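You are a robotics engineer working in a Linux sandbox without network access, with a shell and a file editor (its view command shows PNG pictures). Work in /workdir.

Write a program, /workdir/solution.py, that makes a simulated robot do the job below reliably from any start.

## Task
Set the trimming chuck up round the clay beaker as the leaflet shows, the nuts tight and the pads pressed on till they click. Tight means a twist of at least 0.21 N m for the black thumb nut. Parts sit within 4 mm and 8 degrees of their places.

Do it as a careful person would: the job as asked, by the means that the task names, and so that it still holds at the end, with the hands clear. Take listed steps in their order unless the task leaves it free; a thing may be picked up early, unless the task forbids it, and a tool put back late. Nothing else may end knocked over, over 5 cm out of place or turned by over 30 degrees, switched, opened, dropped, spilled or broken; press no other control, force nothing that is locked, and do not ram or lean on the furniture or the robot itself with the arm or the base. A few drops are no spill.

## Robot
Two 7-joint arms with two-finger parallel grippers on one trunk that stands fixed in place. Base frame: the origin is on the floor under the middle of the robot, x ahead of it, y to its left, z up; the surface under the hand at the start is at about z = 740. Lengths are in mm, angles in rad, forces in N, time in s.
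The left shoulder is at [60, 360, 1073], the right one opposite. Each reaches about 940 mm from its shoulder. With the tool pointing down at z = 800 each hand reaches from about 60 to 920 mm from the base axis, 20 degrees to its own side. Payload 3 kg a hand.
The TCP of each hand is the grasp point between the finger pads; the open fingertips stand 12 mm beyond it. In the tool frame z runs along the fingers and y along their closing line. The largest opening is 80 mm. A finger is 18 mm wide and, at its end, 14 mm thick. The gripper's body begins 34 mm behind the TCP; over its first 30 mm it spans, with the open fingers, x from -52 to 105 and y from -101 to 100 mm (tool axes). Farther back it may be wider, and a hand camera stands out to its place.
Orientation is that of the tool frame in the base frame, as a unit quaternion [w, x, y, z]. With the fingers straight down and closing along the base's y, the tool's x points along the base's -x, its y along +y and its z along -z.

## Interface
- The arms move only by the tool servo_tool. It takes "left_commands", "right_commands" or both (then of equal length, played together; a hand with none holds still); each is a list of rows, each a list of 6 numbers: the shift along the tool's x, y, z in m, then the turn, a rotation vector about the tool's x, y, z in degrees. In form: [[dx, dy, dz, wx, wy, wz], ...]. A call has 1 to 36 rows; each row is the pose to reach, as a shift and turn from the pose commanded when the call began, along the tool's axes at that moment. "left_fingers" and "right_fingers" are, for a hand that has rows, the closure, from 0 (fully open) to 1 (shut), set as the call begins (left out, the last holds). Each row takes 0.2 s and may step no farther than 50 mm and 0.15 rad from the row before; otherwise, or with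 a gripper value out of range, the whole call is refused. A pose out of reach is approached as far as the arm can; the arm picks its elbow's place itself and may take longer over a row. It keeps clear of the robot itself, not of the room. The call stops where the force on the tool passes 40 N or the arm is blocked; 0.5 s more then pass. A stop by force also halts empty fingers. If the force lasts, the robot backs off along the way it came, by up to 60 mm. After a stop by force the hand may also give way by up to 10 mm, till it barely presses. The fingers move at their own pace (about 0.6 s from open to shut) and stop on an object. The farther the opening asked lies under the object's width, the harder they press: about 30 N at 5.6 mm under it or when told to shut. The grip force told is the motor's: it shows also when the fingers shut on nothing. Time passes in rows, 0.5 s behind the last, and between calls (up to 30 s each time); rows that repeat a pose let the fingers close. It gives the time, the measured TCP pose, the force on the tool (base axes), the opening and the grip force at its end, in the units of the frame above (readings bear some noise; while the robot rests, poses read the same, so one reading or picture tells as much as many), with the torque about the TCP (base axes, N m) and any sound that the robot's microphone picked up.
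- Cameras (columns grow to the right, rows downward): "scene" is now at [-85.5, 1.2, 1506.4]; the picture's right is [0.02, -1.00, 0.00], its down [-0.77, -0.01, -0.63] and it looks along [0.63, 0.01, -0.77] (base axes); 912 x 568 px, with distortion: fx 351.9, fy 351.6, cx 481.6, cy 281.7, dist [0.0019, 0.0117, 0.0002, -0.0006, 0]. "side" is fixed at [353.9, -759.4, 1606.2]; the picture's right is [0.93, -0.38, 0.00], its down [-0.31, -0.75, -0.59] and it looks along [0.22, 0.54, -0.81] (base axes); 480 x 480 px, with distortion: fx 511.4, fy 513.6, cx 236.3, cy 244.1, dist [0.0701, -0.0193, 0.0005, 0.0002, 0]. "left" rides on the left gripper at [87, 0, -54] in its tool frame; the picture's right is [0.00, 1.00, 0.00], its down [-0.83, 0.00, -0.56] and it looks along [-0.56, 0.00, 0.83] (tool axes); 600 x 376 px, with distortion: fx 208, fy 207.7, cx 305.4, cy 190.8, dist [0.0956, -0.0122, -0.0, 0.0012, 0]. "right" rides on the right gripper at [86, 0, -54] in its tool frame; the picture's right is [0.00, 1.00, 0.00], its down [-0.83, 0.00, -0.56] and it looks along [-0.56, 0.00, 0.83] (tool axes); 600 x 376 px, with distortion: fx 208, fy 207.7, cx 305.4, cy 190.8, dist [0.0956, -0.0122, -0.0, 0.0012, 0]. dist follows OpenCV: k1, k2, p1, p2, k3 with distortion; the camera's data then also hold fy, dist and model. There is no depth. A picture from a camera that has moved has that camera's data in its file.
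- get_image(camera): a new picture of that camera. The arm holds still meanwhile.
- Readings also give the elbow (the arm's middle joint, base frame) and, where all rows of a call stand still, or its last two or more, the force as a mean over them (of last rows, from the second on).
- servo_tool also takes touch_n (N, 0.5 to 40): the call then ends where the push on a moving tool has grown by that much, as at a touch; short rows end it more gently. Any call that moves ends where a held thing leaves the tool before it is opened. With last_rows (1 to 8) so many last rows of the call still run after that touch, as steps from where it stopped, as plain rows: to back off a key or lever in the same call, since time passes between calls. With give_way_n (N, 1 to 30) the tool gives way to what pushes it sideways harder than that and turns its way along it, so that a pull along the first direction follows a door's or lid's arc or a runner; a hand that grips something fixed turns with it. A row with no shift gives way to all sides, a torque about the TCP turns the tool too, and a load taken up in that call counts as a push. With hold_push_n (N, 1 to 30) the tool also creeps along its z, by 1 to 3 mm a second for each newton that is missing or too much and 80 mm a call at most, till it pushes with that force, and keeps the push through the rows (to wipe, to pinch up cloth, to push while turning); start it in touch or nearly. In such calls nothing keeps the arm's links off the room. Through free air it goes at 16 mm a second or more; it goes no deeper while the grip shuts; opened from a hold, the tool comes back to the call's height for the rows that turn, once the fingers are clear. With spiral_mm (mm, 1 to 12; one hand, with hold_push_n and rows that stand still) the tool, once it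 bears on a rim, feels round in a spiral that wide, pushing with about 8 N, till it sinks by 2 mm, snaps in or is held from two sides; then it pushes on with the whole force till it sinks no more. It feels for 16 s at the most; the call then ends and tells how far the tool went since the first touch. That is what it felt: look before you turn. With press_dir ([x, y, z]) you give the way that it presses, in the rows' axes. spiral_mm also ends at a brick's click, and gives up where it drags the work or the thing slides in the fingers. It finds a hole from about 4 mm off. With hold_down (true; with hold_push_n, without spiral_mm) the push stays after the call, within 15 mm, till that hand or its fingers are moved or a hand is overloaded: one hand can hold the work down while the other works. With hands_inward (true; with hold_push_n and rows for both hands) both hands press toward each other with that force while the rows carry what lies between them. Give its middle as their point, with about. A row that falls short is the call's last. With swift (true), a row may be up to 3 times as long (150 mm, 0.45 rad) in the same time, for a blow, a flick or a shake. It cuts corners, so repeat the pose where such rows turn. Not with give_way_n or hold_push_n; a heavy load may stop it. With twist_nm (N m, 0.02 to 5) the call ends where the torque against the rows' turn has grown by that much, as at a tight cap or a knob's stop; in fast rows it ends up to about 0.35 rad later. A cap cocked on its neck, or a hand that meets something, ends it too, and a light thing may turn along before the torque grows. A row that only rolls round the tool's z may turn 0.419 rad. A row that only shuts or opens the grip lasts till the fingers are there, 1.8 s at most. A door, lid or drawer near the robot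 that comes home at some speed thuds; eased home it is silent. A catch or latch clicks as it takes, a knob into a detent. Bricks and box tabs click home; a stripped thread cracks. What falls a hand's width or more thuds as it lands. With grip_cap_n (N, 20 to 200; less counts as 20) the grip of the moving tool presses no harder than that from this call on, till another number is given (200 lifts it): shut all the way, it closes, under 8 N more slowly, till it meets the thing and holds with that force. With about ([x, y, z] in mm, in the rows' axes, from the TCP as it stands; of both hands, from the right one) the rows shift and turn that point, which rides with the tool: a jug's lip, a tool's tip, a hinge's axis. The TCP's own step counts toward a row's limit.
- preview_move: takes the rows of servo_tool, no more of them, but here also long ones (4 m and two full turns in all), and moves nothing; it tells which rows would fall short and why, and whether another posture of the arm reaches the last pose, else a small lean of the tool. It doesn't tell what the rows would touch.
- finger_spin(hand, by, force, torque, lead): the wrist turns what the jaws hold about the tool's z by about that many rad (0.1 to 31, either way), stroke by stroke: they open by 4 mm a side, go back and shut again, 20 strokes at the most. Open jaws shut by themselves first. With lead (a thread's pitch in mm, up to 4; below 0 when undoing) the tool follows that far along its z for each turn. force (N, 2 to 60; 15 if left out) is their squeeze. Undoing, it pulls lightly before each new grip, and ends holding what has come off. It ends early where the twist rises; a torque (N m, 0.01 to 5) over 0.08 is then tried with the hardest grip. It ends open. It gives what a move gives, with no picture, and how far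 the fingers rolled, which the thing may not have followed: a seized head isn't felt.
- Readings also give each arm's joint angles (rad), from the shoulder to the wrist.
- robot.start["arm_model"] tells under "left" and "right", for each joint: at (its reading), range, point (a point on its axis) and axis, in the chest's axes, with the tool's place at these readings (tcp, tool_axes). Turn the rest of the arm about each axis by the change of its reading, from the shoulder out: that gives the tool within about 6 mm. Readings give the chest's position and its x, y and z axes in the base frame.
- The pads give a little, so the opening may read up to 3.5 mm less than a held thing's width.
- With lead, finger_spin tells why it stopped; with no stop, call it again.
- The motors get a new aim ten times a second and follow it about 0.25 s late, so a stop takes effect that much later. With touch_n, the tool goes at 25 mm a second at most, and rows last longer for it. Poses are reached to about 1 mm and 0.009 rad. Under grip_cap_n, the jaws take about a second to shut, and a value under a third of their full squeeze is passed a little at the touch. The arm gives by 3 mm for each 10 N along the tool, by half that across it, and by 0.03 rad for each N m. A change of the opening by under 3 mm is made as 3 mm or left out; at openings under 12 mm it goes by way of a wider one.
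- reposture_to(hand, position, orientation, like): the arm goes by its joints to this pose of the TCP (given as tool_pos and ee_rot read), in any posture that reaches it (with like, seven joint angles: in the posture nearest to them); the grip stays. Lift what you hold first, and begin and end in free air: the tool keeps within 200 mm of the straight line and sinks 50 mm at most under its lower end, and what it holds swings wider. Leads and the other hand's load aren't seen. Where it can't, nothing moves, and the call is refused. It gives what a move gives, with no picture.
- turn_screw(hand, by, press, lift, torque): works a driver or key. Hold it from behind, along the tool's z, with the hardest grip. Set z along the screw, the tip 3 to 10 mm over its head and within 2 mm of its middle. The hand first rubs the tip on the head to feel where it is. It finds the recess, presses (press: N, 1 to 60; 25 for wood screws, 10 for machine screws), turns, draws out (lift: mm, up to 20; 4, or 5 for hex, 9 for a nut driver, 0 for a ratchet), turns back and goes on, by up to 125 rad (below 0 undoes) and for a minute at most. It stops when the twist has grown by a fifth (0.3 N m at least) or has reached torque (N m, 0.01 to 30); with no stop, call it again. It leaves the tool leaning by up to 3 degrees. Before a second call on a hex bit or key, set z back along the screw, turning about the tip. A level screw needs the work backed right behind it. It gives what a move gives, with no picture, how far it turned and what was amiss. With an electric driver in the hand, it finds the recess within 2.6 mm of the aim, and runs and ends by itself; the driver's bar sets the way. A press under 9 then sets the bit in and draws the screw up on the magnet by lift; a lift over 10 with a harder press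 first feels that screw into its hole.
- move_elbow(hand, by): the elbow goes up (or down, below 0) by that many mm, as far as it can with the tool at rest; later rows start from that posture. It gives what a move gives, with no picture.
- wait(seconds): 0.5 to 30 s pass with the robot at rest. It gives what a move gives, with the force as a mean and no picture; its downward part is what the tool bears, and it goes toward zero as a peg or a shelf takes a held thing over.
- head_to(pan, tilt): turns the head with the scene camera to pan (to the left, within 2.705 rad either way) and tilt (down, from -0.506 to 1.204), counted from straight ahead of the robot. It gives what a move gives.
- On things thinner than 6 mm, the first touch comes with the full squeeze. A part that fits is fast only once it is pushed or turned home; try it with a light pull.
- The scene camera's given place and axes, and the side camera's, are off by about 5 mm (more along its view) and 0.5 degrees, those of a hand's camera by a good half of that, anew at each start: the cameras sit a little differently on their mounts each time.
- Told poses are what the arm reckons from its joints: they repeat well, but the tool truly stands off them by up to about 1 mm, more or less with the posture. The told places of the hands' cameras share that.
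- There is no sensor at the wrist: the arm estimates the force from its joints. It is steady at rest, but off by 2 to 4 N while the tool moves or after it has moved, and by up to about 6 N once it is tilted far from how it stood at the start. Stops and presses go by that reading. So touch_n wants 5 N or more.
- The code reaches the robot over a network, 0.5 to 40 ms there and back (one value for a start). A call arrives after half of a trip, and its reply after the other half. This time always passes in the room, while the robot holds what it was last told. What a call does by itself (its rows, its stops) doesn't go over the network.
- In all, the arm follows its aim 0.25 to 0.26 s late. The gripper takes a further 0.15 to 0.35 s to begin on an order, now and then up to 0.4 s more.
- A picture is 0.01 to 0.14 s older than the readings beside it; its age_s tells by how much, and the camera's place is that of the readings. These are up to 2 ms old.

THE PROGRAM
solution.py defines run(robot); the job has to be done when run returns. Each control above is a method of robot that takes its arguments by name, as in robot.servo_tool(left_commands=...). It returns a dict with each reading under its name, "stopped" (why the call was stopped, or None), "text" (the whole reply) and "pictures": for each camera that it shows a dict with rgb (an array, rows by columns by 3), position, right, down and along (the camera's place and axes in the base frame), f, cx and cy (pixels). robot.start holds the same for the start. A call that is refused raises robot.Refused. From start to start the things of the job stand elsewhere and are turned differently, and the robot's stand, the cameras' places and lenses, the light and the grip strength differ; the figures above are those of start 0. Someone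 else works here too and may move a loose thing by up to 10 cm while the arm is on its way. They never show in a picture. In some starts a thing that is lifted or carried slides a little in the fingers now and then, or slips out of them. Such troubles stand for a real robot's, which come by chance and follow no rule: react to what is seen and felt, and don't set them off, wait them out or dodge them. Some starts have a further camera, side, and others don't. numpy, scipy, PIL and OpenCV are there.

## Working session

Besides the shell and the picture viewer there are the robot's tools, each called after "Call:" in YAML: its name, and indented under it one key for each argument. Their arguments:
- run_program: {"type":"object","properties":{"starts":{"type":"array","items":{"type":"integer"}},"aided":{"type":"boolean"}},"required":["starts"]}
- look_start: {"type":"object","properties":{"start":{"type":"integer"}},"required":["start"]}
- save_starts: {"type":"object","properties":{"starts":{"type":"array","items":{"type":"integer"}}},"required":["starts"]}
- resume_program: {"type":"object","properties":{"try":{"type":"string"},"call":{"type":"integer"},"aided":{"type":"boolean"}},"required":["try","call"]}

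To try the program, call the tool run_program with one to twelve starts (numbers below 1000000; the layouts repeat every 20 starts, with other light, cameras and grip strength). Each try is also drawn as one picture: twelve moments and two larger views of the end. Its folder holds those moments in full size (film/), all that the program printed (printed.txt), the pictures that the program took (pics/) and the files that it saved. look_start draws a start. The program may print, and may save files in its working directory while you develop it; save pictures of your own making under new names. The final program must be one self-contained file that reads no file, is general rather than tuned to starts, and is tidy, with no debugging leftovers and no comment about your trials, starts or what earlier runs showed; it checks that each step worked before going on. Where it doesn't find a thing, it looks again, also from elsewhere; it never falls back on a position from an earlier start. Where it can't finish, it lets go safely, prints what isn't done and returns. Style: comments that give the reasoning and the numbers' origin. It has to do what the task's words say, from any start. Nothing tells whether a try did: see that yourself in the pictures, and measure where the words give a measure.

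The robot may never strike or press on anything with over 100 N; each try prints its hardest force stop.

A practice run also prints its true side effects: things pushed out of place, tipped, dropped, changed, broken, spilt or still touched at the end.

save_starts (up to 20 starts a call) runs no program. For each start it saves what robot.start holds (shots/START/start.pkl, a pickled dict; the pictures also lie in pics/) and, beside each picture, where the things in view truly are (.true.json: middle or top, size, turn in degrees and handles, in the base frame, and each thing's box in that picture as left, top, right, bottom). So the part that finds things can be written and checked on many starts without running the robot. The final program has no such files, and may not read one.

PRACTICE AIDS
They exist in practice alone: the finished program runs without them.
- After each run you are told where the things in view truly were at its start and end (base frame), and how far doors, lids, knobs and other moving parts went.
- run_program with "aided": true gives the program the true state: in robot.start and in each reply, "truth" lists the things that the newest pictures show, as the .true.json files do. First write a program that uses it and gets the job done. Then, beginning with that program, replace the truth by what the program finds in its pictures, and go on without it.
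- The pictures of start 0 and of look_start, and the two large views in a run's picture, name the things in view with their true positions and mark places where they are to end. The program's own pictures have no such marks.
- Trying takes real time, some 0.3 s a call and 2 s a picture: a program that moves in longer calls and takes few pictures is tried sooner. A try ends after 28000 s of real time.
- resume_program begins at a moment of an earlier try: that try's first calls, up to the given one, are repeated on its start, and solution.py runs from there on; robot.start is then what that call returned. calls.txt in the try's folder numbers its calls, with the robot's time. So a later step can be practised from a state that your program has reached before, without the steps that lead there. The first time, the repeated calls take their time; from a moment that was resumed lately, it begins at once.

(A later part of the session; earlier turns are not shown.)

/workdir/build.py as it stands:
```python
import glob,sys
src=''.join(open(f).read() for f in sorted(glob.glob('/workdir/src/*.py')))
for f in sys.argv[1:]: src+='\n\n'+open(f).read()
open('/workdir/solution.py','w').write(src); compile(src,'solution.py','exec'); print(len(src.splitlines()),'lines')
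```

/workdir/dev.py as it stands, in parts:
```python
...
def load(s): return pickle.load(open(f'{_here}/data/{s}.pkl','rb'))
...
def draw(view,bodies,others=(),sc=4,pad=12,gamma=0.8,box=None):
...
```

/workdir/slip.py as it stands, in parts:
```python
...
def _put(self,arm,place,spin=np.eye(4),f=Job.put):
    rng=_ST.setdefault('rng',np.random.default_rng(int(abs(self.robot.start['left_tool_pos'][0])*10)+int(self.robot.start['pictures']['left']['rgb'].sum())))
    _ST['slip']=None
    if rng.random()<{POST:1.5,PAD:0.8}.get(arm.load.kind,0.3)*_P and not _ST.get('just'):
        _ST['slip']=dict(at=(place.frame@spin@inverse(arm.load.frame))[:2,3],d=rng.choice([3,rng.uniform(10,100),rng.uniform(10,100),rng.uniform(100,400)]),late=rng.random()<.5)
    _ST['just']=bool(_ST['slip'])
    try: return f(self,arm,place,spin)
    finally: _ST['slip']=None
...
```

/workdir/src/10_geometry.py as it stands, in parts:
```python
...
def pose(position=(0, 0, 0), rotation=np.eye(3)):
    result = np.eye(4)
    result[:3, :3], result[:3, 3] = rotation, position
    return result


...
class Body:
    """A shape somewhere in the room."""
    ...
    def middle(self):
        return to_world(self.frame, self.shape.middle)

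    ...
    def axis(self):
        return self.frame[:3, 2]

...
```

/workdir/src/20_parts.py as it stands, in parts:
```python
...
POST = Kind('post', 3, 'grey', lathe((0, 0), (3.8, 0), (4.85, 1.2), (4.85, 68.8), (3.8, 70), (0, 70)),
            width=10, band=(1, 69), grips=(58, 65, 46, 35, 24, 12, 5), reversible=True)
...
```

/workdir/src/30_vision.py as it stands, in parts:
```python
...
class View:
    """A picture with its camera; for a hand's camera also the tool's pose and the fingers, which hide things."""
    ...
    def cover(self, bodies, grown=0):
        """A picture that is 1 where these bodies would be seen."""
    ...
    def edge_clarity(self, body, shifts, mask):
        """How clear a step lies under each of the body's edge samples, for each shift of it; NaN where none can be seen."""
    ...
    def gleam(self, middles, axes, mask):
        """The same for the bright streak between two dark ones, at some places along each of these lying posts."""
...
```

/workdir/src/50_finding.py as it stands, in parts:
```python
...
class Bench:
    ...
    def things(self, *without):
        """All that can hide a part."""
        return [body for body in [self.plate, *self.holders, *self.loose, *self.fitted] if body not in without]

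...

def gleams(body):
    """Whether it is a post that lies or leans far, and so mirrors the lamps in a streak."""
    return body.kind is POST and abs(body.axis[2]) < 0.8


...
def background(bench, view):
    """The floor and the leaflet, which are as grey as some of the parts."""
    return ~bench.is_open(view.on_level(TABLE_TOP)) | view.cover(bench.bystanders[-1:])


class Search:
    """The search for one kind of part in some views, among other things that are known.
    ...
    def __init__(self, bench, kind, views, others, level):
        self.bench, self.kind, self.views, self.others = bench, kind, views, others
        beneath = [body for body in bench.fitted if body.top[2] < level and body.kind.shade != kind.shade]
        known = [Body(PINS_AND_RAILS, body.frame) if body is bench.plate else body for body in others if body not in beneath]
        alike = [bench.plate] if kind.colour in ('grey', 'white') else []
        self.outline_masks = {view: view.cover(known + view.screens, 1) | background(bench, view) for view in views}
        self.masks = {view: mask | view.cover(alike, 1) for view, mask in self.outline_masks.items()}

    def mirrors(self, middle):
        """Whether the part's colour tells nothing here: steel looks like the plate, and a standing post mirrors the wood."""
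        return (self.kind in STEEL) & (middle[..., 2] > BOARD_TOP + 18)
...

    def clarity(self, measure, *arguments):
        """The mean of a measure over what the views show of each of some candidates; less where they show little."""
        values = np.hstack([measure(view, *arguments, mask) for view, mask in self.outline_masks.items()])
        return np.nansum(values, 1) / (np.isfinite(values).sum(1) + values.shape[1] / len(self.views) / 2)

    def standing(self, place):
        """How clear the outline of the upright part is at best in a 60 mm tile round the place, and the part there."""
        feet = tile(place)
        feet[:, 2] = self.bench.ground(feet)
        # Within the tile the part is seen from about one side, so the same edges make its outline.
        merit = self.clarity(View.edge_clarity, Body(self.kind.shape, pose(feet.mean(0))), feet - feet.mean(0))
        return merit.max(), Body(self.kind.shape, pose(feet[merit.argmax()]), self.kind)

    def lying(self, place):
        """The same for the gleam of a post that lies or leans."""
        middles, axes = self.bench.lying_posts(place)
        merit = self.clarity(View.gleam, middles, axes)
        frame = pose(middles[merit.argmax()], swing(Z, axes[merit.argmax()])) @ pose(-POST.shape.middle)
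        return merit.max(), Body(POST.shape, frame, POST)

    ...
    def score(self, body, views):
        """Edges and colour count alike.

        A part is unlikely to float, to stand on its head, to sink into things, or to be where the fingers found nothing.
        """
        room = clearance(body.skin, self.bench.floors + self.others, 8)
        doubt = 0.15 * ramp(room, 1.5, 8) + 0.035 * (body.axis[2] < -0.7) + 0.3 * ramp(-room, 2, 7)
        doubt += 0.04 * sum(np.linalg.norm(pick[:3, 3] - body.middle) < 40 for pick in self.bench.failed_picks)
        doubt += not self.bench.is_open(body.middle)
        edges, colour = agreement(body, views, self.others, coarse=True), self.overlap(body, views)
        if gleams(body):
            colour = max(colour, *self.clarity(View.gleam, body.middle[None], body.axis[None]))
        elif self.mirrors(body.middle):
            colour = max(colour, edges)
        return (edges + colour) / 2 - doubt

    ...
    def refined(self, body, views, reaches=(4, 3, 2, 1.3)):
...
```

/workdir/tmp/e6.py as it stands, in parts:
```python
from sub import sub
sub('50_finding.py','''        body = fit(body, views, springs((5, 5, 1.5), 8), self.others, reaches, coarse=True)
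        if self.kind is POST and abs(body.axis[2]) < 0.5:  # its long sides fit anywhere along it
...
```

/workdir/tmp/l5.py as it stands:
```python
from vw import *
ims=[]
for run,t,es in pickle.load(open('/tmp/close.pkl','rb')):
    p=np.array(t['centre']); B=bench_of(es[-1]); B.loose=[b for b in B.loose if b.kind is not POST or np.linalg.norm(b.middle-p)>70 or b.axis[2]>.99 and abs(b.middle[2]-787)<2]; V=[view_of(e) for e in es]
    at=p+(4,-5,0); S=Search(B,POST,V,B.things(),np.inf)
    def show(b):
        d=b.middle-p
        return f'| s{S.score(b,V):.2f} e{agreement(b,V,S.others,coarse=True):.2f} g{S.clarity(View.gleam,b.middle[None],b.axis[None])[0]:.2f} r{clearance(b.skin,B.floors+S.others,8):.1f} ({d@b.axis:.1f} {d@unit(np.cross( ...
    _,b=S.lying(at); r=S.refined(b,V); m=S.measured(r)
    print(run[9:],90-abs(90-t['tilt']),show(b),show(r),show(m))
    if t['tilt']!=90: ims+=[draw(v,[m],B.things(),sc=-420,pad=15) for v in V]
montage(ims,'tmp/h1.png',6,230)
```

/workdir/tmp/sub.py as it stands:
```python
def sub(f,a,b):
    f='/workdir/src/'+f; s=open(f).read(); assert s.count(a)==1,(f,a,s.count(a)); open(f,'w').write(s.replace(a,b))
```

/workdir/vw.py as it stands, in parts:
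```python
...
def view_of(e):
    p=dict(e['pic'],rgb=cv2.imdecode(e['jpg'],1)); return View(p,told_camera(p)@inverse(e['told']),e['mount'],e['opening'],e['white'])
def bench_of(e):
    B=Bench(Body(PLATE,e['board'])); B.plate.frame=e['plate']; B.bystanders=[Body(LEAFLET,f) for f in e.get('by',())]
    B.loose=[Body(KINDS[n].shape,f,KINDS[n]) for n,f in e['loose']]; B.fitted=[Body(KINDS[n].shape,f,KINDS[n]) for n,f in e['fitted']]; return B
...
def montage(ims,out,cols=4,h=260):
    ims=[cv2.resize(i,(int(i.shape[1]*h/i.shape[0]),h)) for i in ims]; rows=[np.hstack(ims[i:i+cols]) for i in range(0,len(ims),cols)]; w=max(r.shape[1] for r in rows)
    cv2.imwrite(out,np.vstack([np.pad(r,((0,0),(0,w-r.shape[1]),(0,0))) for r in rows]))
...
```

```bash
cd /workdir && cat > tmp/l6.py <<'EOF'
from vw import *
ims=[]
K=pickle.load(open('/tmp/close.pkl','rb'))
for run,t,es in [K[0],K[3]]:
    p=np.array(t['centre']); B=bench_of(es[-1]); B.loose=[b for b in B.loose if b.kind is not POST or np.linalg.norm(b.middle-p)>70 or b.axis[2]>.99 and abs(b.middle[2]-787)<2]; V=[view_of(e) for e in es]
    at=p+(4,-5,0); S=Search(B,POST,V,B.things(),p[2])
    _,b=S.lying(at); r=S.refined(b,V)
    print(b.middle-p,r.middle-p,S.score(r,V))
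    ims+=[draw(v,[r],B.things(),sc=-420,pad=55) for v in V]
montage(ims,'tmp/h1.png',4,380)
EOF
./py tmp/l6.py
```

```text
[-5.    7.    7.14] [-1.76 -1.02  4.26] 0.4477499514268506
[-17.    10.    11.97] [-9.91  7.04 10.35] 0.42206458302137245
```

View /workdir/tmp/h1.png

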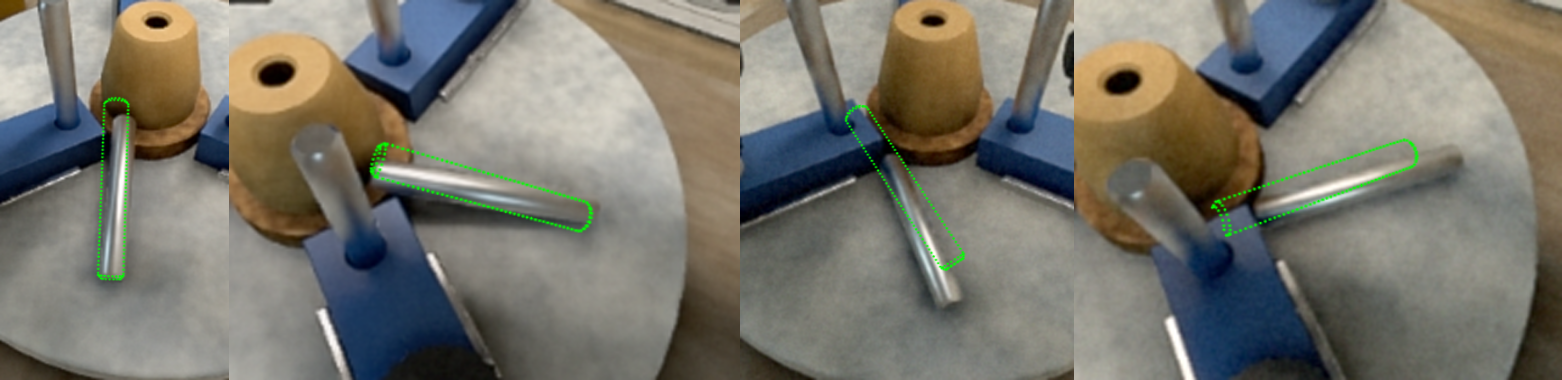

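```bash
cd /workdir && tail -n +24 tmp/lt.out; pkill -f tmp/lt.py; cat > tmp/e9.py <<'EOF'
from sub import sub
sub('50_finding.py','''    def clarity(self, measure, *arguments):
        """The mean of a measure over what the views show of each of some candidates; less where they show little."""
        values = np.hstack([measure(view, *arguments, mask) for view, mask in self.outline_masks.items()])
        return np.nansum(values, 1) / (np.isfinite(values).sum(1) + values.shape[1] / len(self.views) / 2)
''','''    def gleam(self, middles, axes):
        return mean_seen([view.gleam(middles, axes, mask) for view, mask in self.gleam_masks.items()])
''')
sub('50_finding.py','''        merit = self.clarity(View.edge_clarity, Body(self.kind.shape, pose(feet.mean(0))), feet - feet.mean(0))
''','''        body = Body(self.kind.shape, pose(feet.mean(0)))
        merit = mean_seen([view.edge_clarity(body, feet - feet.mean(0), mask) for view, mask in self.outline_masks.items()])
''')
sub('50_finding.py','self.clarity(View.gleam, middles, axes)','self.gleam(middles, axes)')
sub('50_finding.py','self.clarity(View.gleam, body.middle','self.gleam(body.middle')
sub('50_finding.py','''def gleams(body):''','''def mean_seen(samples):
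    """For each candidate, the mean of its samples that the views show; less where they show few."""
    values = np.hstack(samples)
    return np.nansum(values, 1) / (np.isfinite(values).sum(1) + values.shape[1] / len(samples) / 2)


def gleams(body):''')
sub('50_finding.py','''        self.masks = {view: mask | view.cover(alike, 1) for view, mask in self.outline_masks.items()}
''','''        self.masks = {view: mask | view.cover(alike, 1) for view, mask in self.outline_masks.items()}
        greys = [body for body in known if not body.kind or body.kind.shade == 'grey']
        self.gleam_masks = {view: view.cover(greys + view.screens, 1) | background(bench, view) for view in views}
''')
EOF
./py tmp/e9.py; sed -i 's/B.things(),np.inf)/B.things(),p[2])/' tmp/l5.py; ./py tmp/l5.py | cut -d'|' -f1,2,4
```

```text
27112 1876 [-107. -201.    5.] 90 ok  true 0.62 d1.4 t90 #4 false 0.23 d204.8 t2 #1 [  90. -245.   35.] 10s | close 0.54 along -0.3 side 0.8 z -0.2 t90Traceback (most recent call last):
  File "/workdir/tmp/l5.py", line 10, in <module>
    print(run[9:],90-abs(90-t['tilt']),show(b),show(r),show(m))
                                       ~~~~^^^
  File "/workdir/tmp/l5.py", line 8, in show
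    return f'| s{S.score(b,V):.2f} e{agreement(b,V,S.others,coarse=True):.2f} g{S.clarity(View.gleam,b.middle[None],b.axis[None])[0]:.2f} r{clearance(b.skin,B.floors+S.others,8):.1f} ({d@b.axis:.1f} {d@unit(np.cross(b.axis+1e-3*X,Z)):.1f} {(d-b.axis*(d@b.axis))[2]:.1f}) t{90-abs(90-angle(b.axis,Z)):.0f}'
                                                                                ^^^^^^^^^
AttributeError: 'Search' object has no attribute 'clarity'
```

```bash
cd /workdir && sed -i 's/S.clarity(View.gleam,/S.gleam(/' tmp/l5.py; ./py tmp/l5.py | cut -d'|' -f1,2,4
```

```text
104 79 | s0.46 e0.29 g0.63 r-1.2 (0.4 1.3 -0.3) t80 | s0.53 e0.44 g0.66 r-2.2 (1.5 0.8 -2.1) t78
109 90 | s0.43 e0.24 g0.62 r-1.2 (3.8 1.6 0.0) t90 | s0.56 e0.50 g0.61 r1.2 (-0.3 0.1 -0.2) t90
115 90 | s0.54 e0.34 g0.75 r1.8 (1.4 -0.0 -0.0) t90 | s0.67 e0.59 g0.75 r0.2 (-0.1 -0.3 -0.2) t90
100 90 | s0.43 e0.20 g0.66 r-0.8 (26.5 -1.3 2.9) t70 | s0.47 e0.31 g0.63 r-2.1 (16.1 0.4 2.6) t72
100 57 | s0.39 e0.22 g0.56 r-0.8 (2.9 -1.0 1.4) t65 | s0.50 e0.47 g0.53 r-1.2 (0.5 0.2 1.2) t67
107 90 | s0.49 e0.20 g0.77 r0.1 (-2.8 0.0 0.0) t90 | s0.63 e0.48 g0.78 r-0.0 (-0.7 -0.2 -0.2) t90
112 90 | s0.40 e0.14 g0.66 r0.2 (4.5 0.0 0.0) t90 | s0.51 e0.30 g0.71 r0.0 (-0.5 1.2 -0.2) t90
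112 90 | s0.46 e0.14 g0.77 r0.2 (-4.4 0.7 -0.0) t90 | s0.57 e0.37 g0.77 r-0.0 (0.1 0.6 -0.2) t90
112 90 | s0.47 e0.20 g0.74 r0.8 (2.2 -0.4 0.0) t90 | s0.64 e0.55 g0.74 r0.8 (-0.5 -0.5 -0.2) t90
112 90 | s0.44 e0.29 g0.59 r0.8 (2.2 -0.4 0.0) t90 | s0.55 e0.53 g0.57 r0.8 (-0.2 0.2 -0.2) t90
112 90 | s0.49 e0.28 g0.71 r0.2 (1.8 -1.3 0.0) t90 | s0.57 e0.44 g0.71 r-0.0 (0.5 -0.4 -0.2) t90
112 90 | s0.45 e0.14 g0.77 r0.2 (-5.4 -0.5 -0.0) t90 | s0.58 e0.39 g0.76 r0.0 (-0.2 -0.0 -0.1) t90
112 90 | s0.47 e0.17 g0.77 r0.2 (-5.4 -0.5 -0.0) t90 | s0.49 e0.30 g0.67 r-0.0 (-1.1 -2.0 -0.2) t90
112 90 | s0.45 e0.13 g0.77 r0.2 (-5.4 -0.5 -0.0) t90 | s0.58 e0.39 g0.76 r0.0 (0.0 -0.2 -0.1) t90
119 90 | s0.50 e0.23 g0.78 r-1.1 (-2.2 -0.4 0.0) t90 | s0.55 e0.32 g0.77 r-0.1 (0.7 0.1 -0.2) t90
120 79 | s0.52 e0.40 g0.64 r1.2 (-2.3 -0.0 0.1) t80 | s0.66 e0.69 g0.63 r1.5 (0.3 0.6 0.4) t79
120 80 | s0.47 e0.42 g0.62 r-2.8 (4.4 0.0 -1.0) t80 | s0.62 e0.62 g0.63 r0.0 (0.1 0.4 -1.6) t80
120 80 | s0.52 e0.30 g0.74 r-1.0 (1.7 -1.3 -0.6) t80 | s0.62 e0.51 g0.73 r-0.5 (-0.2 -0.7 -1.5) t79
121 90 | s0.44 e0.26 g0.69 r-2.5 (13.9 -0.8 -0.0) t90 | s0.47 e0.39 g0.54 r1.5 (1.1 -1.8 -0.2) t90
121 90 | s0.49 e0.25 g0.73 r0.2 (2.6 3.2 -0.0) t90 | s0.49 e0.27 g0.71 r-0.0 (1.7 3.9 -0.2) t90
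123 90 | s0.49 e0.23 g0.74 r0.1 (-2.0 -2.0 0.0) t90 | s0.61 e0.46 g0.77 r-0.0 (0.1 -0.3 -0.2) t90
123 90 | s0.46 e0.23 g0.69 r0.2 (-2.1 0.7 -0.0) t90 | s0.47 e0.23 g0.71 r-0.0 (-3.9 1.0 -0.2) t90
127 62 | s0.54 e0.35 g0.73 r0.4 (4.5 -0.7 -0.9) t60 | s0.68 e0.59 g0.76 r-0.5 (0.2 -0.4 -0.5) t62
129 80 | s0.39 e0.12 g0.67 r-1.8 (3.9 -2.0 -1.0) t80 | s0.61 e0.47 g0.75 r-1.0 (-0.6 -0.5 -0.8) t81
131 90 | s0.41 e0.16 g0.66 r1.2 (4.0 2.1 0.0) t90 | s0.59 e0.53 g0.65 r1.0 (-0.2 0.2 -0.2) t90
132 73 | s0.45 e0.22 g0.68 r0.8 (10.6 -0.7 -1.7) t70 | s0.61 e0.50 g0.73 r0.7 (-0.5 0.3 -0.7) t73
132 73 | s0.43 e0.20 g0.67 r-0.5 (4.4 1.4 0.2) t75 | s0.50 e0.34 g0.66 r-0.3 (7.4 1.4 2.0) t78
132 73 | s0.45 e0.22 g0.68 r-0.5 (4.4 1.4 0.2) t75 | s0.65 e0.56 g0.73 r0.6 (-0.2 0.4 0.2) t73
136 75 | s0.44 e0.22 g0.67 r-1.5 (5.4 -0.0 -1.6) t75 | s0.55 e0.49 g0.61 r-1.5 (-0.1 0.7 -2.3) t77
136 75 | s0.51 e0.26 g0.76 r-1.5 (-3.1 0.0 -1.2) t80 | s0.63 e0.50 g0.76 r-0.8 (0.0 0.0 -0.5) t76
138 43 | s0.22 e0.14 g0.50 r-3.8 (-0.6 -17.2 24.6) t60 | s0.33 e0.23 g0.43 r0.2 (-9.8 -17.3 25.5) t61
```

```bash
cd /workdir && sed -i 's/{POST:1.5,PAD:0.8}.get(arm.load.kind,0.3)\*_P/{POST:1.3,PAD:0.9}.get(arm.load.kind,0.6)*_P/; s/rng.choice(\[3,rng.uniform(10,100),rng.uniform(10,100),rng.uniform(100,400)\])/rng.choice([3,rng.uniform(10,100),rng.uniform(10,150),rng.uniform(100,300),1000])/' slip.py && grep -n "rng\." slip.py | cut -c1-220 && ./py t_plan.py 0 6 2>&1 | tail -5 | cut -c1-200; ./py build.py dbg.py slip.py; cp -r src keep/src11
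```

```text
7:    if rng.random()<{POST:1.3,PAD:0.9}.get(arm.load.kind,0.6)*_P and not _ST.get('just'):
8:        _ST['slip']=dict(at=(place.frame@spin@inverse(arm.load.frame))[:2,3],d=rng.choice([3,rng.uniform(10,100),rng.uniform(10,150),rng.uniform(100,300),1000]),late=rng.random()<.5)
0 39s  mat:r3, con:r2, jaw:r2(b5,l5),l1(b5,l5),l1(b5,l5), was:r1,r2(b5,l5),r2, nut:r2(b5,l5),<r0,160>r2(b5,l5),<l0,160>r3(b15,l15),<r0,160> pos:r0,r0,r0, pad:r1,l2,r10(b45,l45), bea:l8(b30,l59), spi:r
6 113s  mat:l3, con:l2(b5,l5), jaw:l5(b10,l10),l1,l3(b5,l5), was:r4(b15,l15),r2,r1, nut:r4(b15,l15),<r-15,90>r2,<l0,160>[nut r1(b70,l20) to [-145. -169.  -14.] t90][nut l3(b70,l20) to [47. 82.  1.] t0
2206 lines
```

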